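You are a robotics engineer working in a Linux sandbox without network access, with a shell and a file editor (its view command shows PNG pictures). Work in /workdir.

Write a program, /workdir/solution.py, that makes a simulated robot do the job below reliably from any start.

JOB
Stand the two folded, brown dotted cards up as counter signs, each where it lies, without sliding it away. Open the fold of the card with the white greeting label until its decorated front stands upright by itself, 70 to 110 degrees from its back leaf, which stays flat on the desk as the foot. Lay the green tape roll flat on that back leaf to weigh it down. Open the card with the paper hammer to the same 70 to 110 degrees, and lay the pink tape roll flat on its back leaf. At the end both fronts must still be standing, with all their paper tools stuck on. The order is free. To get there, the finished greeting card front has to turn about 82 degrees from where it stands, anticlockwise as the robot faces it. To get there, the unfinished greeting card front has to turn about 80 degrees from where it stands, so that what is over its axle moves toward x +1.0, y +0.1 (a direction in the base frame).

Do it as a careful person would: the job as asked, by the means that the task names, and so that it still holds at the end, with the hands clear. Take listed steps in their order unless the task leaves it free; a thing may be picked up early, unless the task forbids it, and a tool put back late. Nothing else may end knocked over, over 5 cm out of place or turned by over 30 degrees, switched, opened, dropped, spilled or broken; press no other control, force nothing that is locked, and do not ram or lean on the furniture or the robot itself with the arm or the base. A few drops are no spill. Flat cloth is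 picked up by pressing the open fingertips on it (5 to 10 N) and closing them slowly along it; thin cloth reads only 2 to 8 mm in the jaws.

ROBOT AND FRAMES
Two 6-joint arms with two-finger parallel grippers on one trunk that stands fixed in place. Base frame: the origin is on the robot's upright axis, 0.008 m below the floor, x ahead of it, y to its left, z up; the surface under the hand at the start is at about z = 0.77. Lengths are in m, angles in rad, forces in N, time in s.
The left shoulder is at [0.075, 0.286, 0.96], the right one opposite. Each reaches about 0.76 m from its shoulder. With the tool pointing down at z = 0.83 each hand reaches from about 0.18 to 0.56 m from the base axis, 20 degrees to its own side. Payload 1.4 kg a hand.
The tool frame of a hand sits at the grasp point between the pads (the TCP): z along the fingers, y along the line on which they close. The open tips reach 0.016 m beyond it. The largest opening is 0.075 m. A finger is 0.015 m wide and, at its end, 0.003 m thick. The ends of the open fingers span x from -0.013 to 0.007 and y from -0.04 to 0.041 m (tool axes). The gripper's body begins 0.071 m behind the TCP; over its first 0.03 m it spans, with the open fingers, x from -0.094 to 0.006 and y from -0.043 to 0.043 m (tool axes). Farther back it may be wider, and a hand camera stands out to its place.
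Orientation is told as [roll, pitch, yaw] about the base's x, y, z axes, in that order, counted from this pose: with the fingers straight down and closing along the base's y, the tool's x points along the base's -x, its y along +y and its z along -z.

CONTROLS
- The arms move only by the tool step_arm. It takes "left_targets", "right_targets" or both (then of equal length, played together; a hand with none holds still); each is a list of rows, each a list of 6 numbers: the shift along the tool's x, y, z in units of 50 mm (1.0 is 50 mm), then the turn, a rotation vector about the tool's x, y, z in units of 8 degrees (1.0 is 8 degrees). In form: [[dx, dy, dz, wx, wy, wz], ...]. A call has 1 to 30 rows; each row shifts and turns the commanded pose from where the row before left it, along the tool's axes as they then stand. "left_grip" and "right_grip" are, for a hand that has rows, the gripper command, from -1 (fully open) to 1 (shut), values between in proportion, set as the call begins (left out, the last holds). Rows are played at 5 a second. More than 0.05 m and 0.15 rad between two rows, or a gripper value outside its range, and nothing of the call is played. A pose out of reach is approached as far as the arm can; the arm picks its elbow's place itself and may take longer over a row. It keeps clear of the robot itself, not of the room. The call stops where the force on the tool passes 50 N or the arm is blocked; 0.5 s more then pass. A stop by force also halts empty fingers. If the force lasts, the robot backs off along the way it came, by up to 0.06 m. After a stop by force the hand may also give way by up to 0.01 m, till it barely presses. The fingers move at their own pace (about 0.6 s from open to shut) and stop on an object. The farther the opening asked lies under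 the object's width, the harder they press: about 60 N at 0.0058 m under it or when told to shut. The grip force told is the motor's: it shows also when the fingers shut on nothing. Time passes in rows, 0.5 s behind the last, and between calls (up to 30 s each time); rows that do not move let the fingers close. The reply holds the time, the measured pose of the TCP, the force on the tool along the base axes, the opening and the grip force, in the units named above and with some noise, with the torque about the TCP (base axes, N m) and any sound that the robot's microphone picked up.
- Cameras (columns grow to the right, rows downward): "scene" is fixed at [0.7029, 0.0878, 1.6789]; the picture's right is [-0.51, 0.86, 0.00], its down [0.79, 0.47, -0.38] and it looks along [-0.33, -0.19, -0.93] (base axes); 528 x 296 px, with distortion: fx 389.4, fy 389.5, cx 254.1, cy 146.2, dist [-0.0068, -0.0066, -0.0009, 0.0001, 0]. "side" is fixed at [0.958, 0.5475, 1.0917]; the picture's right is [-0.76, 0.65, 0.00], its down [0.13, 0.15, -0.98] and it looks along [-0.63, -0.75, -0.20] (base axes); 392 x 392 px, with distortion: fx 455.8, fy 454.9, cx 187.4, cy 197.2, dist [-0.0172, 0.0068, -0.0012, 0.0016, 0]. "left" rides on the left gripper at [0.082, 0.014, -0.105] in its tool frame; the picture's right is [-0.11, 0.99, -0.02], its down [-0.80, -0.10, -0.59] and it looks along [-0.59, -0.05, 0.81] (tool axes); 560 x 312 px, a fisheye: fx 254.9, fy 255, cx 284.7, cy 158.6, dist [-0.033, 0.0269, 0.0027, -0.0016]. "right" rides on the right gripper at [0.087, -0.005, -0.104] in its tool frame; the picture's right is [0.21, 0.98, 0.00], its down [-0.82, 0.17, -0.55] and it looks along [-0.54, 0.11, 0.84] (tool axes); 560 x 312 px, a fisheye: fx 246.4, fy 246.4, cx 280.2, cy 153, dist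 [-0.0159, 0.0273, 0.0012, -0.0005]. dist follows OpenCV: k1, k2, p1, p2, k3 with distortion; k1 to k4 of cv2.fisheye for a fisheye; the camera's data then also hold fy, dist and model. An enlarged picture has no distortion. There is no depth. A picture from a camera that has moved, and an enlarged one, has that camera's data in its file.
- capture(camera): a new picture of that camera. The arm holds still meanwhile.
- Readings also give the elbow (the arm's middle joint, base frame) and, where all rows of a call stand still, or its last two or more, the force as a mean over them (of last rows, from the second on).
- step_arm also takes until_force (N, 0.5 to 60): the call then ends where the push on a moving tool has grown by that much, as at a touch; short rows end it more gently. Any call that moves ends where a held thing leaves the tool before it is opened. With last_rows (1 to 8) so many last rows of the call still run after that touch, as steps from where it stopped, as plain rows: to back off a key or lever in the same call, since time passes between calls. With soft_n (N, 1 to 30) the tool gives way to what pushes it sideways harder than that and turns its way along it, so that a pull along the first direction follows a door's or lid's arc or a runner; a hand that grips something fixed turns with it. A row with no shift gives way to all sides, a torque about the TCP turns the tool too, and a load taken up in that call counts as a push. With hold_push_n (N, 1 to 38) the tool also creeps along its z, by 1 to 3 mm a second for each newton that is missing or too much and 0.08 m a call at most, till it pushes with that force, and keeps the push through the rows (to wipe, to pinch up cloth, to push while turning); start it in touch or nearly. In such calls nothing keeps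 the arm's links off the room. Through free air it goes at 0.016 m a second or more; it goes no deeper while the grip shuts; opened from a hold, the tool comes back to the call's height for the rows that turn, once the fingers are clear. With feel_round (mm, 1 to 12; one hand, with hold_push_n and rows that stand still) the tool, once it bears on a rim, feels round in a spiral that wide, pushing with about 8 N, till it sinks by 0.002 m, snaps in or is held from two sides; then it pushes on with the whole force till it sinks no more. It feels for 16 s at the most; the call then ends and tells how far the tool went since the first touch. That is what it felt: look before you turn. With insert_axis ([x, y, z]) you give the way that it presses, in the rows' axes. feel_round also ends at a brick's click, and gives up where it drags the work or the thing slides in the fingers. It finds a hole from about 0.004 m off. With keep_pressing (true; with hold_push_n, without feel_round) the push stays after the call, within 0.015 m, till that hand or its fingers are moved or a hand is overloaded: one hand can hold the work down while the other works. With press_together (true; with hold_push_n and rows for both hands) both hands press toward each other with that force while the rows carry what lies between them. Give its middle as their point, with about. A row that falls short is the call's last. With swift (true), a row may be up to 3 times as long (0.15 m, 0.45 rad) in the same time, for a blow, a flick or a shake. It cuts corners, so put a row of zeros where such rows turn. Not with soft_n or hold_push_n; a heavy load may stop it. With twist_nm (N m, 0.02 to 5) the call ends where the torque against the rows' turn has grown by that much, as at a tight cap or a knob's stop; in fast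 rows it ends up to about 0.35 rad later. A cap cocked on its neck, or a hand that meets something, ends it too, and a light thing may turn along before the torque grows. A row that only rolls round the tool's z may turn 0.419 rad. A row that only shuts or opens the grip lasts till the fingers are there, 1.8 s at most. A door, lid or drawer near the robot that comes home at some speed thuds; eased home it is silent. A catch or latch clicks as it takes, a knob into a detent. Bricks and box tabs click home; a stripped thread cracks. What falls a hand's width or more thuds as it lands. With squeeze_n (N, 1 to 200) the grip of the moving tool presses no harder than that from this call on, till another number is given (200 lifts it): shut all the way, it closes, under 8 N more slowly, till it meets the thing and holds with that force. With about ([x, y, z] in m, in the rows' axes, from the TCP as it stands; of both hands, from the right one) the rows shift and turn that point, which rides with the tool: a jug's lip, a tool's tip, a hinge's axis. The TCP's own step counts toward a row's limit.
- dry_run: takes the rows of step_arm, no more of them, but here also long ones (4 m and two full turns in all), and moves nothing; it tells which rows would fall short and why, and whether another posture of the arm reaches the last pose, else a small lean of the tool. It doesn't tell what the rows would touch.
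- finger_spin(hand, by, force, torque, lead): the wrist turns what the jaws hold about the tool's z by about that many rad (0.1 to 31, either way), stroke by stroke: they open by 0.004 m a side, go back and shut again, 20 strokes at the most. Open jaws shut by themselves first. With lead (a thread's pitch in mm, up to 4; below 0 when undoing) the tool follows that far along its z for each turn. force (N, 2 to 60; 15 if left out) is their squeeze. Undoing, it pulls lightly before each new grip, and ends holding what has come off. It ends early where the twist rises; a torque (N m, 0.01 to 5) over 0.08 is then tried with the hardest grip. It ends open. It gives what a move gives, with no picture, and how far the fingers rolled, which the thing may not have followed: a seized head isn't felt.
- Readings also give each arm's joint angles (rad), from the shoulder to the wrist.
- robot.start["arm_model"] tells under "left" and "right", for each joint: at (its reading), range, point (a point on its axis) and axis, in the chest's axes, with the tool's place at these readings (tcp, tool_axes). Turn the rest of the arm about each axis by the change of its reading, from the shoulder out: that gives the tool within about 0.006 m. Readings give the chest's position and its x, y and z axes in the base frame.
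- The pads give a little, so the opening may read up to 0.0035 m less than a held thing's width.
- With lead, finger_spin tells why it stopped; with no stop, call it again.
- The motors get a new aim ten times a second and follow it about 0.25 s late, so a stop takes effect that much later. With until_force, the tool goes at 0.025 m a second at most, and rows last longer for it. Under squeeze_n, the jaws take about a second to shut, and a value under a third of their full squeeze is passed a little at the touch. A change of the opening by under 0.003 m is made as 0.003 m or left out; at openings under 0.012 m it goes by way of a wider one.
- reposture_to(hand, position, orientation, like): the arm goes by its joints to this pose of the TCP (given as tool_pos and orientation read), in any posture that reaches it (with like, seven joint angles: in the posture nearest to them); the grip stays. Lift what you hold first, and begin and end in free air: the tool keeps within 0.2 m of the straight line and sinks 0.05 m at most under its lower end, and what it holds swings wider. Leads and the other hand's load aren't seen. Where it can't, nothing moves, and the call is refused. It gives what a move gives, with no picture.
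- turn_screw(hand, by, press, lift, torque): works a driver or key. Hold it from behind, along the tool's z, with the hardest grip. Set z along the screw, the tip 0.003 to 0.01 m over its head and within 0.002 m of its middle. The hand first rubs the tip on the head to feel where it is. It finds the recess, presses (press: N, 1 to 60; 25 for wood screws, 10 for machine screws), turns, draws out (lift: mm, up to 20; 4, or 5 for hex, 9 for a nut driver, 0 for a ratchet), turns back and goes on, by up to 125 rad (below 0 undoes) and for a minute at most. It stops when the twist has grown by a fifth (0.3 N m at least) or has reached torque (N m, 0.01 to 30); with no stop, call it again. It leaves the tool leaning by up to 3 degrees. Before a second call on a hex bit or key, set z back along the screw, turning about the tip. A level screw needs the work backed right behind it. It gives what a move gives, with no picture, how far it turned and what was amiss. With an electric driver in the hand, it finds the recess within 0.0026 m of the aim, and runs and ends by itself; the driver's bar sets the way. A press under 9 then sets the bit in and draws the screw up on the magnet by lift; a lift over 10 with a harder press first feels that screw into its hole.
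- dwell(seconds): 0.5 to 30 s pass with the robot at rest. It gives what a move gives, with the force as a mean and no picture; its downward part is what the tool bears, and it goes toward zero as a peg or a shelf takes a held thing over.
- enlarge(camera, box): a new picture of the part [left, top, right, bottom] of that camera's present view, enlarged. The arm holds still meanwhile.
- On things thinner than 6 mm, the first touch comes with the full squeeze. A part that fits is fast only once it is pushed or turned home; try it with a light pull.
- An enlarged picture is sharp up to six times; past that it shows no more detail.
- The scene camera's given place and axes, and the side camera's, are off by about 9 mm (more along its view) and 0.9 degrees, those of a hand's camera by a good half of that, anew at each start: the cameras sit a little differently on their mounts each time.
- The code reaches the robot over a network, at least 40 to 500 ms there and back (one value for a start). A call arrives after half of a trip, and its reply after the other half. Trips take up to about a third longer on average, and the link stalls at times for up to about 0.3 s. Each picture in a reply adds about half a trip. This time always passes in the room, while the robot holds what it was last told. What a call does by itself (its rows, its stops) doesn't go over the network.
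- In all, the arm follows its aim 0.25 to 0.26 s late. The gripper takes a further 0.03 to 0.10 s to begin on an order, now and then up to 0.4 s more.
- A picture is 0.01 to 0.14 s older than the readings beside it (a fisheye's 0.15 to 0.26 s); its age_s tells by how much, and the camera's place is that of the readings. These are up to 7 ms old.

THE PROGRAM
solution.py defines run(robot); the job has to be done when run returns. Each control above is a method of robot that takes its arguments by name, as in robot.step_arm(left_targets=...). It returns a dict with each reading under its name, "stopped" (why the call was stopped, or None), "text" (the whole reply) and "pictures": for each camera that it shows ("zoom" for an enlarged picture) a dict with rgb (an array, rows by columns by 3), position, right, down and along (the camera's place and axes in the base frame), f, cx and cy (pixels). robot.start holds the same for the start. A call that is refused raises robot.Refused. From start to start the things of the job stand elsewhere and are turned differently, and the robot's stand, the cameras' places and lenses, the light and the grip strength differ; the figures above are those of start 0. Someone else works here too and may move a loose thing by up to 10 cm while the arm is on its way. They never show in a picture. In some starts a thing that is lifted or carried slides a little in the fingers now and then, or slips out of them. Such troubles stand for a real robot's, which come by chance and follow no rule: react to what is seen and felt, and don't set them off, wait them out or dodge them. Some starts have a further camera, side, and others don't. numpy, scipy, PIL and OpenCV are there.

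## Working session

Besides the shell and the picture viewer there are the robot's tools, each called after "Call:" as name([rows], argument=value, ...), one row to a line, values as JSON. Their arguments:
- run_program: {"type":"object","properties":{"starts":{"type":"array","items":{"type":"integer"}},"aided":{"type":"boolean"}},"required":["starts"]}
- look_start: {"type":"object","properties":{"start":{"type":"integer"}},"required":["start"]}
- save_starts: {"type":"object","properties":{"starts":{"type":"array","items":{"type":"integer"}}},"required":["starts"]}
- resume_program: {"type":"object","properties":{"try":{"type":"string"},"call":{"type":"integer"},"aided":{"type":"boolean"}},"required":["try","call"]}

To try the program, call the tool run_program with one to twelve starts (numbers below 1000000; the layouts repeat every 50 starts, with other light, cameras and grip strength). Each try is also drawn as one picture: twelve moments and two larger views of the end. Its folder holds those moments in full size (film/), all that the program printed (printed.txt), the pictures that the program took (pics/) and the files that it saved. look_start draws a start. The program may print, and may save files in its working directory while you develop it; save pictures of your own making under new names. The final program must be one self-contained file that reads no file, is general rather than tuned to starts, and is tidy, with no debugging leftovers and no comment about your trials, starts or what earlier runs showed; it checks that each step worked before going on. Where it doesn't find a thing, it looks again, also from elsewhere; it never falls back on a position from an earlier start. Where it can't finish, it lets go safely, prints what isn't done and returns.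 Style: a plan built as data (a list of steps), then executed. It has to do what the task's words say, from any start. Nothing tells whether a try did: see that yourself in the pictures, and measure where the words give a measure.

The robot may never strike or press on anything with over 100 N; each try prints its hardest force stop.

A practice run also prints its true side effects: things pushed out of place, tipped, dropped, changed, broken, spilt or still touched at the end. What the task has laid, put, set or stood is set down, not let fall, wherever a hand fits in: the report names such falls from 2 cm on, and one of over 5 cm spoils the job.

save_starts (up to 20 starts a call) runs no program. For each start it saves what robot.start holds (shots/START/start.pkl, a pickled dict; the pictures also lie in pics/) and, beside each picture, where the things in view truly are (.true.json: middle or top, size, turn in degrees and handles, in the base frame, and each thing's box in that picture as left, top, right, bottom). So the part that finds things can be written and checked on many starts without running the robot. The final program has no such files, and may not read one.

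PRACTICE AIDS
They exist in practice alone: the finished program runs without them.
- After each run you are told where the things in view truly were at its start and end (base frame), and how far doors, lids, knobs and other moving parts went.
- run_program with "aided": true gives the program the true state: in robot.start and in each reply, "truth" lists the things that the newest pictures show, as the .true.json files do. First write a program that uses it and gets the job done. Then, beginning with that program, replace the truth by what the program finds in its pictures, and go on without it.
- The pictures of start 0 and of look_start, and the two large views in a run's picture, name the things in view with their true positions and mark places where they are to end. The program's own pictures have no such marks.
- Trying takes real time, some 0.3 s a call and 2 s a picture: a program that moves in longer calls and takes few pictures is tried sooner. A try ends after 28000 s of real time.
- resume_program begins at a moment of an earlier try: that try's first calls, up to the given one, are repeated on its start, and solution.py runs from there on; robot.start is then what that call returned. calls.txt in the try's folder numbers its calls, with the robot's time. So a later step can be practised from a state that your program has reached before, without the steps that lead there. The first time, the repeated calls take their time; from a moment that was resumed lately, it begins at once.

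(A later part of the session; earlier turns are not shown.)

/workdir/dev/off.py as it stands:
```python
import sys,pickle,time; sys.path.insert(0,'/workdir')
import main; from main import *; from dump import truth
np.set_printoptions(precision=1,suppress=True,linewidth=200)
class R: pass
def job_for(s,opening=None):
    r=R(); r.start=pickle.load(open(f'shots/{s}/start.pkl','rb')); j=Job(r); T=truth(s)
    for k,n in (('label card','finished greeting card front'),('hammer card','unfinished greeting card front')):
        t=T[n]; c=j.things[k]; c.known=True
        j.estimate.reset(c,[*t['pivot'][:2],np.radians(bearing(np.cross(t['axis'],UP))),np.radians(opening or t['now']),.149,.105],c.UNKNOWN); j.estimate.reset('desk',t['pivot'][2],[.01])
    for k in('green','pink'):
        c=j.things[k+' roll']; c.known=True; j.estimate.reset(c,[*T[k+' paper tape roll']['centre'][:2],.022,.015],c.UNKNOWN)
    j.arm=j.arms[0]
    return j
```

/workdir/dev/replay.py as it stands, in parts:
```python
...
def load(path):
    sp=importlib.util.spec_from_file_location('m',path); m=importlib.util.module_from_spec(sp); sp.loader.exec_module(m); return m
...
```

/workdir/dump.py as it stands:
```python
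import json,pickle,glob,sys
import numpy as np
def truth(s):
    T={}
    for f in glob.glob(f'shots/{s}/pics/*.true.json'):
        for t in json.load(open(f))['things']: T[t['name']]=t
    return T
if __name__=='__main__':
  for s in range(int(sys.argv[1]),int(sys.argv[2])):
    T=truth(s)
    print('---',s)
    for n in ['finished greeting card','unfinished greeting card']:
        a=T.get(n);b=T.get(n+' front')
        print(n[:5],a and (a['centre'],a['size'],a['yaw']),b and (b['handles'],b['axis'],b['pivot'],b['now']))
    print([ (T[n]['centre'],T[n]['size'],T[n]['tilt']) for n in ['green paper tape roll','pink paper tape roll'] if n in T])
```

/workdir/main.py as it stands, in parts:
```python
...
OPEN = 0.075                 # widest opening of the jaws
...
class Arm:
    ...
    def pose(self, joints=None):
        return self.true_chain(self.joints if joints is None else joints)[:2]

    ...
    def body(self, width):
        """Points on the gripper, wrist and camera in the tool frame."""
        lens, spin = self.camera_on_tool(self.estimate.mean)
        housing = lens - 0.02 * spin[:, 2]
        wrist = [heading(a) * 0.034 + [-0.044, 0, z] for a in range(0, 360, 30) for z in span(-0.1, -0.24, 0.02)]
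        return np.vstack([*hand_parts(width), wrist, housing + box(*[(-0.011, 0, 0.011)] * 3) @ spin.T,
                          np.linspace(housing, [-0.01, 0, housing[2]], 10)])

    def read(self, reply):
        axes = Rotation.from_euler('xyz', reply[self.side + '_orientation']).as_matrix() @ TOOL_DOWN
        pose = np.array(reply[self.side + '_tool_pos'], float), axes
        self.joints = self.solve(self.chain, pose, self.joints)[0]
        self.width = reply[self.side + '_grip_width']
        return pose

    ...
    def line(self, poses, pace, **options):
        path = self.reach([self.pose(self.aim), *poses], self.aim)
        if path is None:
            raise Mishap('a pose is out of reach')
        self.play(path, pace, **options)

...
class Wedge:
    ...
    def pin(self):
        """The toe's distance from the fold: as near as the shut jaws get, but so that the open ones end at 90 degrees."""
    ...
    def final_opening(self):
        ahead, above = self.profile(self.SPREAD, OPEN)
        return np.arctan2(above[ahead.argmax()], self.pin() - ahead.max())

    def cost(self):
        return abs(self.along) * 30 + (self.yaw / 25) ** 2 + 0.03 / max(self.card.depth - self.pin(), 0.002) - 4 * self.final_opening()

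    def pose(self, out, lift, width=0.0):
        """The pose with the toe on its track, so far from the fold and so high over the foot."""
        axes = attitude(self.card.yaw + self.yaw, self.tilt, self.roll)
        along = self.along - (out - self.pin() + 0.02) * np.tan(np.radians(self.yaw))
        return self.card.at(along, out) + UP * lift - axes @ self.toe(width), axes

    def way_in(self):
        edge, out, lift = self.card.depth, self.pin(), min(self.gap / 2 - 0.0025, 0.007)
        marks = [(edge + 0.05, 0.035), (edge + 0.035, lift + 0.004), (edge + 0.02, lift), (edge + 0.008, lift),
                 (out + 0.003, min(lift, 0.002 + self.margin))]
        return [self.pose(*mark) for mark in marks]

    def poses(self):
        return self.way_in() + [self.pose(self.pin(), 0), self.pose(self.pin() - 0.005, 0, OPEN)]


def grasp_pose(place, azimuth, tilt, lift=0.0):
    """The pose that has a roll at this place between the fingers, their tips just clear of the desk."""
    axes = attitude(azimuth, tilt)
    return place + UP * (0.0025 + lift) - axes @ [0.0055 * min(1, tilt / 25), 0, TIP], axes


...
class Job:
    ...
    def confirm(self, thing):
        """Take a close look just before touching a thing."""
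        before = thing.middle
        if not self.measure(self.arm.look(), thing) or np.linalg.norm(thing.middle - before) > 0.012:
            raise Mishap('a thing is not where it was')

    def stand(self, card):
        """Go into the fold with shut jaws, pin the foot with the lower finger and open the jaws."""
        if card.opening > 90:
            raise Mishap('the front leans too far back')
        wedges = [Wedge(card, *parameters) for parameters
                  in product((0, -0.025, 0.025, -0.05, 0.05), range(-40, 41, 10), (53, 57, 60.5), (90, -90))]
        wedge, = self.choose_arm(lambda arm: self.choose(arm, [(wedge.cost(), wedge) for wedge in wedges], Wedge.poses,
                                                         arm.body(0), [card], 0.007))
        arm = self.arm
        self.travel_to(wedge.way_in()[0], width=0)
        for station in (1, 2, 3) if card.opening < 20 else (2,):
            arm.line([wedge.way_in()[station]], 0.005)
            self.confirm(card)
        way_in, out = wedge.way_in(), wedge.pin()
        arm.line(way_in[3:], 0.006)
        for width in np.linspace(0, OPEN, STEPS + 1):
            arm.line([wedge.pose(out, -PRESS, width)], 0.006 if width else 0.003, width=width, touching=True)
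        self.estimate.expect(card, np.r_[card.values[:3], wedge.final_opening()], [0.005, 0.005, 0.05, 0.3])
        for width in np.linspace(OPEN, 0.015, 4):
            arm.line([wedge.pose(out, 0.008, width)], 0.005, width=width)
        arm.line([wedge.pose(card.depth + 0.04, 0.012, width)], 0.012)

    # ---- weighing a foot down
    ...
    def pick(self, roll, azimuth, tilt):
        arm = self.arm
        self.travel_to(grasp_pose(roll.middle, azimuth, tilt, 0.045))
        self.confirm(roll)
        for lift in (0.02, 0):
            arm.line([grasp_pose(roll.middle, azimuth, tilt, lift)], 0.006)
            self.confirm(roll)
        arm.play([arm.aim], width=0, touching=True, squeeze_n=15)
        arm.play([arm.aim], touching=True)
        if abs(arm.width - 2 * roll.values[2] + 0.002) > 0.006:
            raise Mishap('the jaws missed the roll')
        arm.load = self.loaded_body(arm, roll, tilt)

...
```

```bash
cd /workdir && python3 - <<'E'
import pickle,numpy as np
L=pickle.load(open('runs/010_start3/log.pkl','rb'))
names=set()
for n,k,r in L:
    for t in r.get('truth',[]): names.add(t['name'])
print(names)
last={}
for i,(n,k,r) in enumerate(L):
    for t in r.get('truth',[]):
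        if 'level' in t['name']:
            c=tuple(t['centre'])
            if last.get(t['name'])!=c:
                print(i,n,t['name'],c,t.get('size'),t.get('yaw'),t.get('tilt'), r.get('right_tool_pos'))
            last[t['name']]=c
    if i>140: break
for t in L[0][2]['truth']: print(t['name'],t.get('centre'),t.get('size'),t.get('yaw'))
E
sed -n 1,90p runs/010_start3/dbg.txt | cut -c1-200
```

```text
{'lower brown offcut', 'red paper pliers', 'unfinished greeting card front', 'pink paper tape roll', 'red paper screwdriver', 'small dotted offcut', 'unfinished greeting card', 'paper spirit level', 'white tag scrap', 'thanks stamp block', 'happy birthday cling stamp', 'circle punch lever', 'glued yellow paper screwdriver', 'tag hole punch lever', 'upper brown offcut', 'double-sided tape roll', 'circle punch', 'happy birthday stamp block', 'bone folder', 'press crank', 'yellow paper screwdriver', 'green paper tape roll', 'narrow white card scrap', 'yellow paper wrench', 'finished greeting card', 'grey paper spanner', 'blue paper pliers', 'paper clamp', 'white card panel', 'long-nosed paper pliers', 'teal paper pliers', 'blue card panel', 'finished greeting card front', 'glued greeting label', 'dark paper spanner', 'tag hole punch', 'paper hammer'}
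0 start paper spirit level (0.474, -0.068, 0.761) [0.099, 0.013, 0.0] -77.0 180 [0.3199, -0.0902, 0.9726]
85 step_arm paper spirit level (0.475, -0.067, 0.761) [0.099, 0.013, 0.0] -76.0 180 [0.4721, 0.0835, 0.9278]
119 step_arm paper spirit level (0.435, 0.068, 0.891) [0.099, 0.013, 0.0] -24.0 133 [0.4736, 0.0789, 0.9252]
121 step_arm paper spirit level (0.453, 0.051, 0.794) [0.099, 0.013, 0.0] -13.0 155 [0.4767, 0.0343, 0.8059]
122 step_arm paper spirit level (0.461, 0.08, 0.768) [0.099, 0.013, 0.0] -13.0 155 [0.4831, 0.0658, 0.7807]
124 step_arm paper spirit level (0.477, 0.157, 0.767) [0.099, 0.013, 0.0] -13.0 155 [0.4981, 0.1438, 0.7816]
125 step_arm paper spirit level (0.482, 0.163, 0.761) [0.099, 0.013, 0.0] -15.0 180 [0.5026, 0.1493, 0.7738]
126 step_arm paper spirit level (0.481, 0.163, 0.761) [0.099, 0.013, 0.0] -15.0 180 [0.5032, 0.154, 0.7817]
128 step_arm paper spirit level (0.48, 0.163, 0.761) [0.099, 0.013, 0.0] -15.0 180 [0.5031, 0.1618, 0.7946]
130 step_arm paper spirit level (0.481, 0.163, 0.761) [0.099, 0.013, 0.0] -15.0 180 [0.5053, 0.1696, 0.8075]
131 step_arm paper spirit level (0.475, 0.16, 0.762) [0.099, 0.013, 0.0] -15.0 180 [0.5012, 0.1668, 0.8082]
132 step_arm paper spirit level (0.477, 0.164, 0.767) [0.099, 0.013, 0.0] -14.0 171 [0.5036, 0.1628, 0.807]
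133 step_arm paper spirit level (0.477, 0.163, 0.767) [0.099, 0.013, 0.0] -13.0 171 [0.5019, 0.1568, 0.7983]
134 step_arm paper spirit level (0.476, 0.162, 0.767) [0.099, 0.013, 0.0] -13.0 171 [0.5001, 0.1507, 0.7897]
135 step_arm paper spirit level (0.458, 0.066, 0.768) [0.099, 0.013, 0.0] -24.0 169 [0.4807, 0.0489, 0.788]
136 step_arm paper spirit level (0.501, -0.149, 0.875) [0.099, 0.013, 0.0] 18.0 111 [0.5484, -0.1264, 0.9212]
137 capture paper spirit level (0.499, -0.148, 0.878) [0.099, 0.013, 0.0] 14.0 115 None
138 step_arm paper spirit level (0.409, -0.107, 0.917) [0.099, 0.013, 0.0] -11.0 115 [0.4522, -0.1118, 0.9658]
139 capture paper spirit level (0.409, -0.107, 0.918) [0.099, 0.013, 0.0] -12.0 116 None
140 step_arm paper spirit level (0.465, -0.082, 0.79) [0.099, 0.013, 0.0] -59.0 144 [0.4665, -0.103, 0.8078]
141 step_arm paper spirit level (0.491, -0.074, 0.77) [0.099, 0.013, 0.0] -50.0 170 [0.4996, -0.0949, 0.7815]
finished greeting card front [0.501, 0.123, 0.768] None None
green paper tape roll [0.266, -0.007, 0.768] [0.044, 0.044, 0.015] 120.0
finished greeting card [0.501, 0.123, 0.761] [0.15, 0.105, 0.0] -1.0
unfinished greeting card front [0.571, -0.072, 0.771] None None
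pink paper tape roll [0.347, 0.024, 0.768] [0.044, 0.044, 0.015] 82.0
unfinished greeting card [0.57, -0.072, 0.761] [0.148, 0.105, 0.0] -78.0
white tag scrap [0.35, 0.44, 0.761] [0.042, 0.075, 0.0] -53.0
circle punch lever [0.419, 0.549, 0.805] None None
paper spirit level [0.474, -0.068, 0.761] [0.099, 0.013, 0.0] -77.0
circle punch [0.42, 0.549, 0.778] [0.047, 0.1, 0.036] -87.0
tag hole punch lever [0.414, 0.638, 0.805] None None
tag hole punch [0.415, 0.639, 0.778] [0.034, 0.1, 0.036] -87.0
grey paper spanner [0.542, -0.032, 0.775] [0.05, 0.053, 0.002] -78.0
red paper screwdriver [0.561, -0.073, 0.774] [0.027, 0.077, 0.002] -78.0
long-nosed paper pliers [0.448, 0.122, 0.77] [0.025, 0.077, 0.001] -1.0
blue paper pliers [0.566, -0.122, 0.774] [0.048, 0.069, 0.002] -78.0
#0 park cpu 0
  #4 see label card True ['1.00/80/1'] xy [628.  -63.6] yaw 11.1 open 10.1 size [148.1 105. ] | true [501. 175. 761.] yaw 89.4 open 7.8 desk 751.2
  #7 see hammer card True ['0.98/81/2'] xy [506.3 179.9] yaw 89.8 open 5.0 size [151.1 105.6] | true [622. -61. 761.] yaw 11.5 open 10.0 desk 759.7
#7 calibrate cpu 3
  #9 see hammer card True ['1.00/65/1'] xy [625.4 -63.3] yaw 12.4 open 9.8 size [145.5 104.4] | true [622. -61. 761.] yaw 11.5 open 10.0 desk 758.6
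  #11 see label card True ['0.87/69/5'] xy [501.4 177.8] yaw 90.5 open 6.5 size [150.3 105.7] | true [501. 175. 761.] yaw 89.4 open 7.8 desk 758.9
  #13 see hammer card True ['0.95/102/1'] xy [627.4 -61.2] yaw 12.4 open 9.9 size [145.6 104.4] | true [622. -61. 761.] yaw 11.5 open 10.0 desk 761.9
  #15 see label card True ['0.90/92/13'] xy [500.9 183.5] yaw 91.1 open 6.5 size [150.9 105.8] | true [501. 175. 761.] yaw 89.4 open 7.8 desk 762.8
  #17 see hammer card True ['1.00/71/2'] xy [625.9 -57. ] yaw 12.7 open 10.1 size [146.5 104.8] | true [622. -61. 761.] yaw 11.5 open 10.0 desk 761.8
  #19 see label card True ['0.81/103/4'] xy [504.  176.7] yaw 89.5 open 7.5 size [150.6 105.4] | true [501. 175. 761.] yaw 89.4 open 7.8 desk 764.2
  tips True [ 4.8  3.9 -7.2] -> [ 5.8  4.4 -8.3] off [-0.  -0.5 -0.6 -0.1 -1.3 -1.3]
  #22 see green roll True ['1.00/36/0'] [267.6  -6.3  21.9  14.7] | true [266.  -7. 768.] tilt 0 desk 764.1
  #25 see pink roll True ['1.00/36/0'] [348.7  25.2  21.9  14.7] | true [347.  24. 768.] tilt 0 desk 764.0
  #27 see hammer card True ['1.00/94/2'] xy [623.7 -60.2] yaw 12.2 open 10.0 size [147.1 105.2] | true [622. -61. 761.] yaw 11.5 open 10.0 desk 764.1
#27 stand cpu 5
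  choose stand right [(0, 0, 57, 90, 'pin 91.4')] gap 12.2 leeway 0.33 elbow 2.10
    #29 line err [ 0.3 -1.  -0.5] tip h 10.1 w 0.0 Fz 2.3 [622. -61.] 10.0/0
  #30 see hammer card True ['0.98/57/3'] xy [622.1 -59.9] yaw 12.1 open 10.0 size [147.1 105.1] | true [622. -61. 761.] yaw 11.5 open 10.0 desk 763.4
    #31 line err [ 0.4  0.8 -0.1] tip h 6.5 w 0.0 Fz 1.6 [622. -61.] 10.0/0
  #32 see hammer card True ['1.00/52/0'] xy [621.8 -59.6] yaw 12.1 open 10.0 size [147.2 105.1] | true [622. -61. 761.] yaw 11.5 open 10.0 desk 763.4
    #33 line err [-1.  -0.6 -1.3] tip h 5.3 w 0.0 Fz 1.9 [622. -61.] 10.0/0
  #34 see hammer card True ['1.00/48/0'] xy [622.1 -59.7] yaw 12.2 open 10.1 size [147.2 105.1] | true [622. -61. 761.] yaw 11.5 open 10.0 desk 763.4
    #35 line err [-0.   0.3  0.8] tip h 2.8 w 0.0 Fz 2.4 [622. -61.] 10.0/0
    #36 line err [0.5 0.3 0.5] tip h -0.5 w 0.0 Fz 2.5 [622. -61.] 10.0/0
    #37 line err [0.8 0.4 0.6] tip h -0.4 w 15.0 Fz -3.1 [622. -61.] 21.1/0
    #38 line err [-0.4 -0.1  1. ] tip h -0.0 w 30.0 Fz -2.2 [623. -61.] 28.4/0
    #39 line err [ 0.  -0.8  0.8] tip h -0.2 w 45.0 Fz -3.4 [623. -61.] 35.0/0
    #40 line err [-0.2 -1.1  0.6] tip h -0.4 w 60.0 Fz -3.2 [623. -61.] 43.7/0
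    #41 line err [ 0.2 -0.4  0.8] tip h -0.3 w 75.0 Fz -2.2 [624. -61.] 53.3/0
    #42 line err [ 1.1 -0.2  0.2] tip h 8.2 w 75.0 Fz -2.3 [624. -61.] 56.4/0
    #43 line err [-1.1  0.1 -0.7] tip h 7.3 w 55.0 Fz 2.0 [624. -61.] 56.4/0
    #44 line err [-1.2 -0.3 -0.6] tip h 7.4 w 35.0 Fz 2.7 [624. -61.] 56.4/0
    #45 line err [-0.2 -0.5 -0. ] tip h 7.9 w 15.0 Fz 1.7 [624. -61.] 56.4/0
    #46 line err [-0.6  0.2  0.8] tip h 12.8 w 15.0 Fz -3.4 [624. -61.] 56.4/0
  #48 see label card True ['0.99/79/5'] xy [501.4 177.8] yaw 90.0 open 7.1 size [150.8 105.7] | true [501. 175. 761.] yaw 89.4 open 7.8 desk 763.6
#48 stand cpu 6
  choose stand right [(0.05, -10, 60.5, 90, 'pin 97.5')] gap 6.5 leeway 0.72 elbow 1.59
    #50 line err [-0.2  0.4  0.8] tip h 8.8 w 0.0 Fz 3.1 [501. 175.] 7.8/0
  #51 see label card True ['0.97/78/3'] xy [500.9 177.4] yaw 90.1 open 7.8 size [150.7 105.8] | true [501. 175. 761.] yaw 89.4 open 7.8 desk 763.4
    #52 line err [-0.2 -0.6  0.7] tip h 5.4 w 0.0 Fz 2.5 [501. 175.] 7.8/0
  #53 see label card True ['0.97/73/0'] xy [500.6 177.5] yaw 90.1 open 7.8 size [150.7 105.8] | true [501. 175. 761.] yaw 89.4 open 7.8 desk 763.4
    #54 line err [ 0.8 -0.1  0.1] tip h 4.8 w 0.0 Fz 2.1 [501. 175.] 7.8/0
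  #55 see label card True ['0.92/65/0'] xy [500.7 178. ] yaw 90.0 open 7.8 size [150.7 105.8] | true [501. 175. 761.] yaw 89.4 open 7.8 desk 763.4
    #56 line err [-0.7 -0.4  0.1] tip h 2.0 w 0.0 Fz 2.3 [501. 175.] 7.8/0
    #57 line err [ 1.2 -0.1 -0.5] tip h -1.5 w 0.0 Fz 2.4 [501. 175.] 7.7/0
    #58 line err [2.2 1.9 0.8] tip h -0.1 w 15.0 Fz -2.7 [502. 176.] 16.4/0
    #59 line err [1.6 1.8 1.2] tip h 0.2 w 30.0 Fz -3.2 [501. 177.] 24.8/0
    #60 line err [1.6 0.5 1. ] tip h 0.0 w 45.0 Fz -2.0 [501. 176.] 32.7/0
    #61 line err [1.2 0.5 1. ] tip h -0.0 w 60.0 Fz -2.6 [501. 176.] 43.2/0
    #62 line err [2.  1.  0.9] tip h -0.1 w 75.0 Fz -2.4 [502. 178.] 49.9/0
    #63 line err [-0.6 -0.7 -3.2] tip h 4.9 w 75.0 Fz -3.0 [501. 177.] 50.9/0
    #64 line err [1.8 0.2 1.8] tip h 9.7 w 55.0 Fz 2.7 [501. 177.] 50.8/0
    #65 line err [ 0.1 -0.5 -1.7] tip h 6.3 w 35.0 Fz 2.0 [501. 177.] 50.8/0
    #66 line err [-0.6  0.2  1.5] tip h 9.5 w 15.0 Fz 2.7 [501. 177.] 50.8/0
    #67 line err [-1.8 -1.2 -4.5] tip h 7.3 w 15.0 Fz -4.0 
  #69 see hammer card True ['0.99/83/4'] xy [625.2 -61.5] yaw 11.8 open 56.1 size [146.8 104.9] | true [624. -61. 761.] yaw 11.5 open 56.4 desk 763.3
#69 stand cpu 7
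  choose stand right [(0, 0, 57, 90, 'pin 44.1')] gap 12.2 leeway 0.32 elbow 1.85
    #71 line err [1.5 0.4 1.5] tip h 8.5 w 0.0 Fz 2.8 [624. -61.] 56.4/0
  #72 see hammer card True ['1.00/66/1'] xy [625.3 -60. ] yaw 11.9 open 56.2 size [146.9 105. ] | true [624. -61. 761.] yaw 11.5 open 56.4 desk 763.1
    #73 line err [1.6 0.3 0.3] tip h 7.3 w 0.0 Fz 1.6 [624. -61.] 56.4/0
    #74 line err [0.6 0.4 1.7] tip h 0.7 w 0.0 Fz 2.6 [624. -61.] 56.4/0
    #75 line err [0.9 0.5 1.3] tip h 0.3 w 15.0 Fz -2.5 [624. -61.] 54.8/0
    #76 line err [0.5 0.9 1. ] tip h 0.0 w 30.0 Fz -0.8 [624. -61.] 53.2/0
    #77 line err [0.1 0.6 1. ] tip h -0.0 w 45.0 Fz -1.6 [625. -60.] 68.5/0
    #78 line err [1.  0.8 1.1] tip h 0.1 w 60.0 Fz -2.2 [625. -60.] 80.0/0
    #79 line err [0.7 0.7 1.3] tip h 0.2 w 75.0 Fz -2.4 [626. -60.] 87.6/0
    #80 line err [-0.8  0.3 -2.2] tip h 5.8 w 75.0 Fz -3.0 [626. -60.] 87.5/0
    #81 line err [-0.7  0.7  1.2] tip h 9.2 w 55.0 Fz 2.2 [626. -60.] 87.5/0
    #82 line err [-0.2 -0.1 -0.9] tip h 7.1 w 35.0 Fz 3.1 [626. -60.] 87.5/0
    #83 line err [ 0.5  0.3 -0.6] tip h 7.4 w 15.0 Fz 1.4 [626. -60.] 87.5/0
    #84 line err [-0.2 -1.   1.3] tip h 13.3 w 15.0 Fz -2.7 
  #86 see label card True ['1.00/105/1'] xy [499.9 180.5] yaw 89.1 open 50.8 size [150.1 105.4] | true [501. 177. 761.] yaw 88.3 open 50.8 desk 763.2
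#86 stand cpu 8
  choose stand right [(0, 0, 57, 90, 'pin 44.1')] gap 12.2 leeway 0.63 elbow 0.66
    #88 line err [-1.   0.8  2.5] tip h 9.6 w 0.0 Fz 2.7 [501. 177.] 50.8/0
  #89 see label card True ['1.00/64/1'] xy [500.2 180.1] yaw 89.2 open 50.9 size [150.1 105.5] | true [501. 177. 761.] yaw 88.3 open 50.8 desk 763.2
    #90 line err [ 0.5 -0.5 -0.2] tip h 6.8 w 0.0 Fz 3.1 [501. 177.] 50.8/0
    #91 line err [1.  1.5 1.4] tip h 0.4 w 0.0 Fz 1.9 [501. 177.] 50.8/0
    #92 line err [0.7 1.4 1.9] tip h 0.9 w 15.0 Fz -0.8 [499. 177.] 49.0/0
    #93 line err [1.8 2.  7.5] tip h 6.5 w 30.0 Fz -0.1 [500. 180.] 55.2/0
    #94 line err [0.7 1.2 4.5] tip h 3.5 w 45.0 Fz -1.6 [500. 189.] 59.1/0
    #95 line err [1.3 1.3 5.4] tip h 4.4 w 60.0 Fz -1.2 [500. 192.] 69.4/0
    #96 line err [1.5 1.3 4.4] tip h 3.3 w 75.0 Fz 0.3 [500. 197.] 75.5/0
    #97 line err [ 0.9  0.6 -2.7] tip h 5.3 w 75.0 Fz -2.5 [500. 197.] 75.9/0
    #98 line err [-0.  -0.7 -1.3] tip h 6.7 w 55.0 Fz -2.8 [500. 197.] 75.9/0
    #99 line err [-0.3 -1.3 -1. ] tip h 7.0 w 35.0 Fz -1.6 [500. 197.] 75.9/0
    #100 line err [-1.1  0.1 -0.2] tip h 7.8 w 15.0 Fz -0.9 [500. 197.] 75.9/0
    #101 line err [-1.6 -0.9 -1.9] tip h 10.0 w 15.0 Fz -1.8 
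  #103 see hammer card True ['1.00/86/0'] xy [628.2 -60.2] yaw 11.6 open 87.4 size [146.9 104.9] | true [626. -60. 761.] yaw 11.0 open 87.5 desk 763.1
```

```bash
cd /workdir && sed -n 90,135p runs/010_start3/dbg.txt | cut -c1-200; cat dev/x1.py; python3 - <<'E'
import pickle,numpy as np,glob
for d in sorted(glob.glob('runs/00[6-9]*')):
    L=pickle.load(open(d+'/log.pkl','rb'))
    first={};moved={}
    for i,(n,k,r) in enumerate(L):
        for t in r.get('truth',[]):
            if 'centre' not in t: continue
            first.setdefault(t['name'],t)
            if t['name'] in('paper spirit level','glued yellow paper screwdriver','glued greeting label','dark paper spanner','paper clamp'):
                dd=np.linalg.norm(np.subtract(t['centre'],first[t['name']]['centre']))
                if dd>0.0005 and t['name'] not in moved: moved[t['name']]=(i,round(dd,4))
    print(d,moved)
E
```

```text
  #103 see hammer card True ['1.00/86/0'] xy [628.2 -60.2] yaw 11.6 open 87.4 size [146.9 104.9] | true [626. -60. 761.] yaw 11.0 open 87.5 desk 763.1
#103 stand cpu 8
  choose stand right [(0, 0, 57, 90, 'pin 44.1')] gap 12.2 leeway 0.32 elbow 1.83
    #105 line err [ 1.8 -1.4  1.4] tip h 8.5 w 0.0 Fz 2.8 
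  #106 see hammer card True ['1.00/66/1'] xy [627.9 -59.8] yaw 11.6 open 87.5 size [146.9 104.8] | true [626. -60. 761.] yaw 11.0 open 87.5 desk 763.0
    #107 line err [0.4 0.8 0.3] tip h 7.3 w 0.0 Fz 2.7 [626. -60.] 87.5/0
    #108 line err [2.1 0.1 4.4] tip h -1.5 w 0.0 Fz 2.3 [626. -60.] 86.5/0
    #109 line err [3.7 1.1 6.2] tip h 0.2 w 15.0 Fz -1.6 [626. -60.] 86.4/0
    #110 line err [2.9 0.8 6.1] tip h 0.2 w 30.0 Fz -2.1 [626. -60.] 86.3/0
    #111 line err [2.7 0.9 6. ] tip h -0.1 w 45.0 Fz -1.9 [626. -60.] 86.2/0
    #112 line err [3.1 1.6 6.2] tip h 0.2 w 59.7 Fz -0.7 [626. -60.] 86.1/0
    #113 line err [3.6 1.3 6.1] tip h -0.1 w 74.7 Fz -1.7 [626. -60.] 91.5/0
    #114 line err [-2.1 -1.  -3.5] tip h 4.7 w 74.7 Fz -3.2 [626. -60.] 91.0/0
    #115 line err [0.  1.3 2.5] tip h 10.5 w 54.8 Fz 2.4 [626. -60.] 91.0/0
    #116 line err [ 0.2 -0.2 -0.6] tip h 7.5 w 34.8 Fz 2.0 [626. -60.] 91.0/0
    #117 line err [ 0.4 -0.7  0.2] tip h 8.3 w 14.7 Fz 1.7 [626. -60.] 91.0/0
    #118 line err [ 0.4 -1.3 -0.4] tip h 11.7 w 14.7 Fz -4.3 
  #120 see label card True ['0.52/73/0', '0.92/77/1'] xy [498.7 199.7] yaw 89.1 open 75.8 size [150.  105.5] | true [500. 197. 761.] yaw 88.9 open 75.9 desk 763.0
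#120 stand cpu 9
  choose stand right [(0, -10, 57, 90, 'pin 43.4')] gap 12.2 leeway 0.79 elbow 0.91
    #122 line err [ 0.1 -0.1  1.2] tip h 8.2 w 0.0 Fz 2.0 [500. 197.] 75.9/0
  #123 see label card True ['0.82/67/0'] xy [499.  199.2] yaw 89.0 open 75.9 size [150.  105.4] | true [500. 197. 761.] yaw 88.9 open 75.9 desk 763.0
    #124 line err [-0.3 -0.7  0.5] tip h 7.5 w 0.0 Fz 1.2 [500. 197.] 75.9/0
    #125 line err [3.6 1.7 5.6] tip h -0.4 w 0.0 Fz 3.2 [503. 199.] 75.3/0
    #126 line err [3.4 2.4 7.1] tip h 1.2 w 15.0 Fz -1.1 [502. 199.] 74.9/0
    #127 line err [3.2 2.1 7. ] tip h 1.2 w 29.7 Fz 0.0 [502. 199.] 73.5/0
    #128 line err [1.7 2.3 7.2] tip h 1.3 w 44.7 Fz -0.7 [500. 200.] 71.7/0
    #129 line err [2.2 1.9 7. ] tip h 1.0 w 59.7 Fz -0.2 [501. 199.] 80.3/0
    #130 line err [2.3 2.2 7.3] tip h 1.4 w 74.5 Fz -0.2 [501. 199.] 88.9/0
    #131 line err [-1.8 -0.6 -5.9] tip h 2.3 w 74.7 Fz -2.5 [497. 196.] 89.8/0
    #132 line err [1.6 0.8 1.4] tip h 9.4 w 54.8 Fz -1.2 [498. 200.] 89.4/0
    #133 line err [1.  0.1 1.2] tip h 9.2 w 34.8 Fz -1.1 [497. 199.] 88.4/0
    #134 line err [ 0.3 -0.8  1.1] tip h 9.2 w 14.7 Fz 0.9 [496. 198.] 87.3/0
    #135 line err [ 0.6 -0.4 -2.8] tip h 9.3 w 14.7 Fz -2.9 [485.  98.] 106.7/11
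  #137 see hammer card False ['x85', 'x85', 'x70', 'x68', 'x74', 'x75', 'x65', 'x68', '0.54/50/212', '0.57/51/18', 'x122', 'x76'] xy [627.7 -59.8] yaw 11.6 open 90.0 size [146.9 104.8] | true [631. -7
  #139 see hammer card True ['0.73/98/5'] xy [632.4 -70.3] yaw 10.9 open 88.6 size [146.9 104.8] | true [631. -74. 761.] yaw 10.4 open 89.4 desk 762.9
#139 stand cpu 11
  choose stand right [(0, 0, 57, 90, 'pin 44.1')] gap 12.2 leeway 0.33 elbow 1.83
    #141 line err [1.  0.6 2.9] tip h 10.0 w 0.0 Fz 1.6 [529. -58.] 131.9/4
  #142 see hammer card True ['0.77/66/33'] xy [639.6 -64.4] yaw 12.1 open 89.2 size [147.2 105. ] | true [647. -63. 761.] yaw 8.6 open 87.7 desk 762.6
    #143 line err [-0.6  0.6 -1.1] tip h 5.9 w 0.0 Fz 1.7 [569. -39.] 131.7/0 [654. -57.] 87.9/0
    #144 line err [ 6.6  1.4 11.8] tip h 0.2 w 0.0 Fz 4.1 [572. -44.] 128.7/0 [659. -45.] 90.0/0
    #145 line err [ 7.7  2.6 13.3] tip h 1.6 w 15.0 Fz -1.5 [572. -44.] 126.4/0 [659. -42.] 90.1/0
    #146 line err [ 7.3  2.8 13.6] tip h 1.8 w 29.7 Fz -1.1 [572. -42.] 120.4/0 [659. -43.] 90.0/0
    #147 line err [ 6.7  3.5 13.8] tip h 1.8 w 44.7 Fz -1.6 [573. -40.] 115.9/0 [660. -43.] 90.0/0
    #148 line err [ 7.2  4.6 13.9] tip h 1.8 w 59.5 Fz -0.7 [575. -37.] 110.9/0 [661. -44.] 90.0/0


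def run(robot):
    global PRESS, STEPS
    job = Job(robot); job.carry_out('survey')
    for PRESS, STEPS in ((.001,5),(.001,5),(.006,5),(.012,5),(.003,5),(.006,2),(-.001,5),(.02,5),(.006,1),(.003,3),(.012,2)):
        for c in job.cards:
            job.find(c)
            if c.opening > 89: job.estimate.mean[job.estimate.index[c][3]] = np.radians(89)
            try: job.stand(c)
            except Mishap: job.back_off()
    for c in job.cards: job.find(c)
    job.park()
runs/006_start3 {'paper clamp': (79, np.float64(0.0323)), 'glued yellow paper screwdriver': (79, np.float64(0.0202)), 'glued greeting label': (79, np.float64(0.0193))}
runs/007_start1 {'paper clamp': (63, np.float64(0.005)), 'glued yellow paper screwdriver': (63, np.float64(0.005)), 'glued greeting label': (63, np.float64(0.0055))}
runs/007_start10 {'paper clamp': (66, np.float64(0.0014)), 'glued yellow paper screwdriver': (66, np.float64(0.0014)), 'glued greeting label': (66, np.float64(0.0014))}
runs/007_start16 {'paper clamp': (80, np.float64(0.0318)), 'glued yellow paper screwdriver': (80, np.float64(0.0188)), 'glued greeting label': (80, np.float64(0.0175))}
runs/007_start4 {'paper clamp': (77, np.float64(0.0017)), 'glued yellow paper screwdriver': (77, np.float64(0.0017)), 'glued greeting label': (77, np.float64(0.0017))}
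runs/008_start11 {'paper clamp': (69, np.float64(0.0416)), 'glued yellow paper screwdriver': (69, np.float64(0.0246)), 'glued greeting label': (69, np.float64(0.0237))}
runs/008_start18 {'paper clamp': (64, np.float64(0.001)), 'glued yellow paper screwdriver': (65, np.float64(0.026)), 'glued greeting label': (65, np.float64(0.0233))}
runs/008_start19 {'paper clamp': (135, np.float64(0.0404)), 'glued yellow paper screwdriver': (135, np.float64(0.0253)), 'glued greeting label': (135, np.float64(0.0239))}
runs/008_start3 {'paper clamp': (65, np.float64(0.0407)), 'glued yellow paper screwdriver': (65, np.float64(0.0277)), 'glued greeting label': (65, np.float64(0.0263))}
runs/008_start4 {'paper clamp': (63, np.float64(0.003)), 'glued yellow paper screwdriver': (63, np.float64(0.0024)), 'glued greeting label': (63, np.float64(0.003))}
runs/008_start8 {'paper clamp': (66, np.float64(0.001)), 'glued greeting label': (66, np.float64(0.0014)), 'glued yellow paper screwdriver': (67, np.float64(0.0256))}
runs/009_start11 {'paper spirit level': (76, np.float64(0.001)), 'glued greeting label': (89, np.float64(0.001)), 'paper clamp': (90, np.float64(0.0133)), 'glued yellow paper screwdriver': (90, np.float64(0.0082))}
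runs/009_start19 {'paper clamp': (75, np.float64(0.001)), 'glued yellow paper screwdriver': (75, np.float64(0.001)), 'glued greeting label': (75, np.float64(0.0014))}
runs/009_start3 {'paper spirit level': (64, np.float64(0.0133)), 'paper clamp': (75, np.float64(0.001)), 'glued yellow paper screwdriver': (75, np.float64(0.0014)), 'glued greeting label': (75, np.float64(0.001))}
```

```bash
cd /workdir && python3 - <<'E'
from dump import truth
import numpy as np
UP=np.array([0,0,1.])
for s in range(20):
    T=truth(s); print('--',s)
    for n in ('finished greeting card front','unfinished greeting card front'):
        t=T[n]; inward=np.cross(t['axis'],UP); inward/=np.linalg.norm(inward); left=np.cross(UP,inward); p=np.array(t['pivot'])
        out=[]
        for k,o in T.items():
            if 'greeting card' in k or 'centre' not in o or 'size' not in o: continue
            d=np.array(o['centre'])-p; a,b=d@left,-d@inward
            if abs(a)<0.075 and 0<b<0.105: continue
            if abs(a)<0.17 and 0<b<0.3: out.append('%s(%.0f,%.0f h%.0f%s)'%(k.replace('paper ',''),a*1000,b*1000-105,o['size'][2]*1000,' flip' if o.get('tilt',0)>90 else ''))
        print('  ',n[:5],' '.join(out))
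E
```

```text
-- 0
   finis spirit level(24,139 h0 flip) red screwdriver(-62,142 h2) grey spanner(-43,102 h2) blue pliers(-68,192 h2) hammer(-63,98 h0)
   unfin spirit level(24,41 h0 flip)
-- 1
   finis spirit level(24,139 h0 flip) blue pliers(-67,192 h2) red screwdriver(-62,142 h2) grey spanner(-42,102 h2)
   unfin spirit level(24,41 h0 flip) teal pliers(-148,-99 h0)
-- 2
   finis spirit level(24,138 h0 flip) red screwdriver(-62,143 h2) grey spanner(-42,101 h2)
   unfin spirit level(25,41 h0 flip)
-- 3
   finis pink tape roll(152,48 h15) spirit level(25,138 h0 flip) grey spanner(-43,102 h2) red screwdriver(-62,142 h2) blue pliers(-68,191 h2)
   unfin pink tape roll(138,147 h15) spirit level(23,41 h0 flip)
-- 4
   finis spirit level(24,138 h0 flip) blue pliers(-69,191 h2) red screwdriver(-62,142 h2) grey spanner(-42,101 h2)
   unfin spirit level(23,41 h0 flip) teal pliers(-149,-100 h0)
-- 5
   finis spirit level(23,138 h0 flip) red screwdriver(-63,142 h2) blue pliers(-69,190 h2) grey spanner(-43,101 h2) hammer(-64,97 h0)
   unfin spirit level(24,40 h0 flip)
-- 6
   finis pink tape roll(170,136 h15) spirit level(25,138 h0 flip) red screwdriver(-62,143 h2) grey spanner(-43,102 h2) blue pliers(-67,191 h2) hammer(-62,98 h0)
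   unfin pink tape roll(55,182 h15) spirit level(23,41 h0 flip)
-- 7
   finis spirit level(24,138 h0 flip) red screwdriver(-63,142 h2) grey spanner(-43,101 h2) blue pliers(-69,190 h2)
   unfin spirit level(24,41 h0 flip)
-- 8
   finis spirit level(25,138 h0 flip) red screwdriver(-62,142 h2) grey spanner(-43,101 h2) blue pliers(-67,191 h2)
   unfin spirit level(23,42 h0 flip)
-- 9
   finis spirit level(25,138 h0 flip) grey spanner(-43,101 h2) red screwdriver(-62,142 h2)
   unfin spirit level(23,41 h0 flip)
-- 10
   finis spirit level(24,139 h0 flip) red screwdriver(-63,143 h2) grey spanner(-43,101 h2) blue pliers(-69,191 h2) hammer(-63,97 h0)
   unfin spirit level(24,42 h0 flip)
-- 11
   finis spirit level(26,138 h0 flip) red screwdriver(-61,142 h2) grey spanner(-42,102 h2) blue pliers(-67,191 h2)
   unfin spirit level(23,41 h0 flip)
-- 12
   finis pink tape roll(158,28 h15) spirit level(24,138 h0 flip) grey spanner(-43,102 h2) red screwdriver(-63,143 h2) blue pliers(-68,192 h2) hammer(-63,97 h0)
   unfin pink tape roll(162,147 h15) spirit level(25,40 h0 flip)
-- 13
   finis spirit level(24,138 h0 flip) grey spanner(-44,101 h2) red screwdriver(-63,143 h2)
   unfin spirit level(25,41 h0 flip)
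-- 14
   finis spirit level(24,138 h0 flip) grey spanner(-42,101 h2) red screwdriver(-62,142 h2)
   unfin spirit level(24,40 h0 flip)
-- 15
   finis spirit level(25,139 h0 flip) grey spanner(-42,101 h2) red screwdriver(-62,143 h2) blue pliers(-67,192 h2) hammer(-62,98 h0)
   unfin pink tape roll(139,171 h15) spirit level(24,41 h0 flip)
-- 16
   finis green tape roll(140,76 h15) spirit level(25,139 h0 flip) grey spanner(-42,102 h2) red screwdriver(-61,143 h2) blue pliers(-67,192 h2) hammer(-62,97 h0)
   unfin green tape roll(108,140 h15) spirit level(23,41 h0 flip)
-- 17
   finis spirit level(25,138 h0 flip) red screwdriver(-61,143 h2) grey spanner(-42,101 h2) blue pliers(-67,192 h2) hammer(-62,98 h0)
   unfin spirit level(23,41 h0 flip)
-- 18
   finis pink tape roll(132,153 h15) spirit level(23,138 h0 flip) grey spanner(-43,100 h2) red screwdriver(-63,142 h2) blue pliers(-69,190 h2) hammer(-63,97 h0)
   unfin pink tape roll(32,149 h15) spirit level(24,40 h0 flip)
-- 19
   finis spirit level(24,138 h0 flip) red screwdriver(-62,143 h2) grey spanner(-42,101 h2) blue pliers(-68,192 h2)
   unfin spirit level(25,40 h0 flip)
```

```bash
cd /workdir && cat > dev/level.py <<'E'
import pickle,numpy as np,sys
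for d in sys.argv[1:]:
    L=pickle.load(open(d+'/log.pkl','rb')); last=None; seen=None; print('==',d)
    for i,(n,k,r) in enumerate(L):
        for t in r.get('truth',[]):
            if 'level' in t['name']:
                c=(tuple(t['centre']),t['yaw'],t['tilt'])
                if last!=c: print(' ',seen,'->',i,c)
                last=c; seen=i
E
python3 dev/level.py runs/009_start3 runs/009_start11 runs/009_start19; python3 dev/level.py runs/010_start3 | head -5; sed -n 30,62p runs/009_start3/dbg.txt | cut -c1-150; ls runs/009_start3; cat runs/009_start3/printed.txt
```

```text
== runs/009_start3
  None -> 0 ((0.474, -0.068, 0.761), -77.0, 180)
  63 -> 64 ((0.487, -0.065, 0.761), -62.0, 180)
== runs/009_start11
  None -> 0 ((0.472, -0.024, 0.77), -77.0, 180)
  75 -> 76 ((0.473, -0.024, 0.77), -76.0, 180)
== runs/009_start19
  None -> 0 ((0.495, -0.108, 0.764), -78.0, 180)
== runs/010_start3
  None -> 0 ((0.474, -0.068, 0.761), -77.0, 180)
  84 -> 85 ((0.475, -0.067, 0.761), -76.0, 180)
  118 -> 119 ((0.435, 0.068, 0.891), -24.0, 133)
  120 -> 121 ((0.453, 0.051, 0.794), -13.0, 155)
    #42 line err [-0.6 -0.3 -1.3] tip h 6.7 w 75.0 Fz -3.1 [624. -61.] 55.0/0
    #43 line err [-0.7  0.3 -0.1] tip h 7.9 w 55.0 Fz 1.9 [624. -61.] 55.0/0
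    #44 line err [-1.   0.3 -0.7] tip h 7.3 w 35.0 Fz 2.6 [624. -61.] 55.0/0
    #45 line err [-0.1 -0.1  1. ] tip h 9.0 w 15.0 Fz 2.4 [624. -61.] 55.0/0
    #46 line err [-0.6 -0.6  0.3] tip h 12.3 w 15.0 Fz -3.6 [624. -61.] 55.0/0
  #48 see hammer card True ['1.00/83/2'] xy [623.5 -60.8] yaw 11.8 open 55.0 size [146.9 104.8] | true [624. -61. 761.] yaw 11.5 open 55.0 desk 763.0
#48 stand cpu 6
  choose stand right [(0, 0, 57, 90, 'pin 44.1')] gap 12.2 leeway 0.32 elbow 1.85
    #50 line err [ 1.9  1.2 -0.2] tip h 6.9 w 0.0 Fz 2.1 [624. -61.] 55.0/0
  #51 see hammer card True ['1.00/66/1'] xy [623.8 -60.3] yaw 11.7 open 55.1 size [146.9 104.8] | true [624. -61. 761.] yaw 11.5 open 55.0 desk 762.8
    #52 line err [0.6 0.1 0.8] tip h 7.8 w 0.0 Fz 2.5 [624. -61.] 55.0/0
    #53 line err [2.3 0.3 4. ] tip h -1.9 w 0.0 Fz 2.8 [624. -61.] 52.9/0
    #54 line err [2.7 0.9 5.6] tip h -0.3 w 15.0 Fz -2.2 [624. -61.] 52.2/0
    #55 line err [3.3 0.6 5.6] tip h -0.4 w 30.0 Fz -1.8 [628. -60.] 51.9/0
    #56 line err [3.3 1.  5.7] tip h -0.4 w 45.0 Fz -1.5 [628. -60.] 69.9/0
    #57 line err [2.8 0.5 5.6] tip h -0.5 w 60.0 Fz -1.9 [629. -60.] 81.6/0
    #58 line err [3.2 0.7 5.5] tip h -0.7 w 75.0 Fz -1.8 [630. -59.] 85.5/0
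    #59 line err [-2.  -1.4 -2.5] tip h 5.6 w 75.0 Fz -2.9 [630. -59.] 85.3/0
    #60 line err [0.9 0.1 1.8] tip h 9.7 w 55.0 Fz 2.3 [630. -59.] 85.3/0
    #61 line err [-0.8  0.4 -0.2] tip h 7.7 w 35.0 Fz 1.5 [630. -59.] 85.3/0
    #62 line err [0.5 0.1 0.6] tip h 8.6 w 15.0 Fz 1.4 [630. -59.] 85.3/0
    #63 line err [-0.5  0.1  0.5] tip h 12.5 w 15.0 Fz -2.3 
  #65 see hammer card True ['1.00/85/2'] xy [629.8 -55.6] yaw 11.7 open 85.2 size [146.9 104.8] | true [630. -59. 761.] yaw 11.0 open 85.3 desk 763.0
  #67 see label card True ['0.99/77/5'] xy [500.4 177.4] yaw 89.9 open 7.2 size [150.5 105.7] | true [501. 175. 761.] yaw 89.4 open 7.8 desk 763.1
#67 stand cpu 7
  choose stand right [(0, 0, 57, 90, 'pin 98.3')] gap 12.2 leeway 0.65 elbow 0.96
    #69 line err [1.6 1.1 4.2] tip h 12.4 w 0.0 Fz 2.1 [501. 175.] 7.8/0
  #70 see label card True ['0.93/55/3'] xy [500.2 176.5] yaw 89.7 open 7.9 size [150.2 105.5] | true [501. 175. 761.] yaw 89.4 open 7.8 desk 763.0
    #71 line err [-0.6  0.1 -0.8] tip h 3.8 w 0.0 Fz 2.7 [501. 175.] 7.8/0
  #72 see label card True ['0.88/52/0'] xy [500.2 176.3] yaw 89.5 open 7.9 size [150.1 105.5] | true [501. 175. 761.] yaw 89.4 open 7.8 desk 763.0
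    #73 line err [-0.7 -0.2 -0.2] tip h 4.6 w 0.0 Fz 1.8 [501. 175.] 7.8/0
  #74 see label card True ['0.89/47/0'] xy [499.8 176.2] yaw 89.4 open 8.0 size [150.1 105.4] | true [501. 175. 761.] yaw 89.4 open 7.8 desk 763.0
    #75 line err [1.8 0.1 1.7] tip h 5.2 w 0.0 Fz 2.3 [501. 176.] 8.0/0
calls.txt
dbg.txt
film
film.png
ims.pkl
log.pkl
pics
printed.txt
solution.py
weigh label card green roll - a thing is not where it was
```

```bash
cd /workdir
python3 - <<'E'
s=open('main.py').read()
def rep(a,b):
    global s
    assert s.count(a)==1,(s.count(a),a); s=s.replace(a,b)
rep('''        return abs(self.along) * 30 + (self.yaw / 25) ** 2 + 0.03 / max(self.card.depth - self.pin(), 0.002) - 4 * self.final_opening()
''','''        awkward = abs(self.along) * 30 + (self.yaw / 25) ** 2 + self.tilt / 8
        return awkward + 0.03 / max(self.card.depth - self.pin(), 0.002) - 4 * self.final_opening()
''')
rep('''        edge, out, lift = self.card.depth, self.pin(), min(self.gap / 2 - 0.0025, 0.007)
        marks = [(edge + 0.05, 0.035), (edge + 0.035, lift + 0.004), (edge + 0.02, lift), (edge + 0.008, lift),
                 (out + 0.003, min(lift, 0.002 + self.margin))]
        return [self.pose(*mark) for mark in marks]

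    def poses(self):
        return self.way_in() + [self.pose(self.pin(), 0), self.pose(self.pin() - 0.005, 0, OPEN)]
''','''        """The fingers come down only close to the card, as glued scraps may lie about."""
        edge, out, lift = self.card.depth, self.pin(), min(self.gap / 2 - 0.0025, 0.012)
        marks = [(edge + 0.045, 0.045), (edge + 0.025, lift + 0.007), (edge + 0.016, lift), (edge + 0.008, lift),
                 (out + 0.003, min(lift, 0.002 + self.margin / 3))]
        return [self.pose(*mark) for mark in marks]

    def way_out(self):
        return [self.pose(self.pin() + back, lift, OPEN) for back, lift in ((0, 0.008), (0.055, 0.045))]

    def poses(self):
        return self.way_in() + [self.pose(self.pin(), 0), self.pose(self.pin() - 0.005, 0, OPEN)] + self.way_out()
''')
rep('(53, 57, 60.5), (90, -90))]','(49, 53, 57, 60.5), (90, -90))]')
rep('arm.body(0), [card], 0.007))','arm.body(0), [card], 0.012))')
rep('''        way_in, out = wedge.way_in(), wedge.pin()
        arm.line(way_in[3:], 0.006)
''','''        out, way_out = wedge.pin(), wedge.way_out()
        arm.line(wedge.way_in()[3:], 0.006)
''')
rep('''        for width in np.linspace(OPEN, 0.015, 4):
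            arm.line([wedge.pose(out, 0.008, width)], 0.005, width=width)
        arm.line([wedge.pose(card.depth + 0.04, 0.012, width)], 0.012)
''','''        for pose, pace in zip(way_out, (0.005, 0.012)):
            arm.line([pose], pace)
''')
rep('''        for lift in (0.02, 0):
            arm.line([grasp_pose(roll.middle, azimuth, tilt, lift)], 0.006)
            self.confirm(roll)
''','''        arm.line([grasp_pose(roll.middle, azimuth, tilt, 0.02)], 0.006)
        self.confirm(roll)
        arm.line([grasp_pose(roll.middle, azimuth, tilt)], 0.006)
''')
open('main.py','w').write(s)
E
cat dev/cover.py; python3 - <<'E'
import pickle,numpy as np,glob
for d in sorted(glob.glob('runs/00[6-9]*')):
    L=pickle.load(open(d+'/log.pkl','rb')); last={}; seen={}
    for i,(n,k,r) in enumerate(L):
        for t in r.get('truth',[]):
            if 'paper tape roll' in t['name']:
                c=np.array(t['centre']); nm=t['name']
                if nm in last and np.linalg.norm(c-last[nm])>0.008 and abs(c[2]-last[nm][2])<.002 and 'right_tool_pos' in r and r['right_grip_width']>0.065 : print(d,nm[:5],seen[nm],i,last[nm],c,'tool',r['right_tool_pos'],'clock',r['clock'])
                last[nm]=c; seen[nm]=i
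E
```

```text
exec(open('/workdir/dev/off.py').read())
s=int(sys.argv[1]); j=job_for(s,90); card=j.things[sys.argv[2]+' card']; roll=j.things['pink roll']; j.estimate.reset(j.things['green roll'],[2,2,.022,.015],roll.UNKNOWN)
j.use=lambda arm: setattr(j,'arm',arm)
out=[]
j.transfer=lambda roll,az,plan,pf,card=None: out.append('%s%s%d'%(j.arm.side[0].upper() if card else j.arm.side[0],'' if card else '>',plan[0]))
ys=np.arange(.35,-.36,-.07); print('desk',j.desk,'y',ys*100); worst=0
for x in eval(sys.argv[3]):
    out.clear()
    for y in ys:
        j.estimate.reset(roll,[x,y,.022,.015],roll.UNKNOWN); t=time.time()
        try: j.weigh(card,roll)
        except Mishap: out.append('--')
        worst=max(worst,time.time()-t)
    print('%.3f'%x,' '.join('%6s'%o for o in out),flush=True)
print('worst s',worst)
runs/007_start10 green 88 89 [0.284 0.144 0.776] [0.318 0.192 0.776] tool [0.2758, 0.1462, 0.8395] clock 174.1
runs/007_start16 green 101 102 [ 0.437 -0.019  0.762] [0.392 0.036 0.762] tool [0.437, -0.033, 0.7982] clock 198.2
runs/008_start4 pink  108 109 [ 0.364 -0.089  0.768] [ 0.431 -0.022  0.768] tool [0.3597, -0.0988, 0.8122] clock 200.7
runs/009_start3 green 109 110 [ 0.266 -0.007  0.768] [0.251 0.064 0.768] tool [0.2645, -0.0127, 0.8235] clock 209.4
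```

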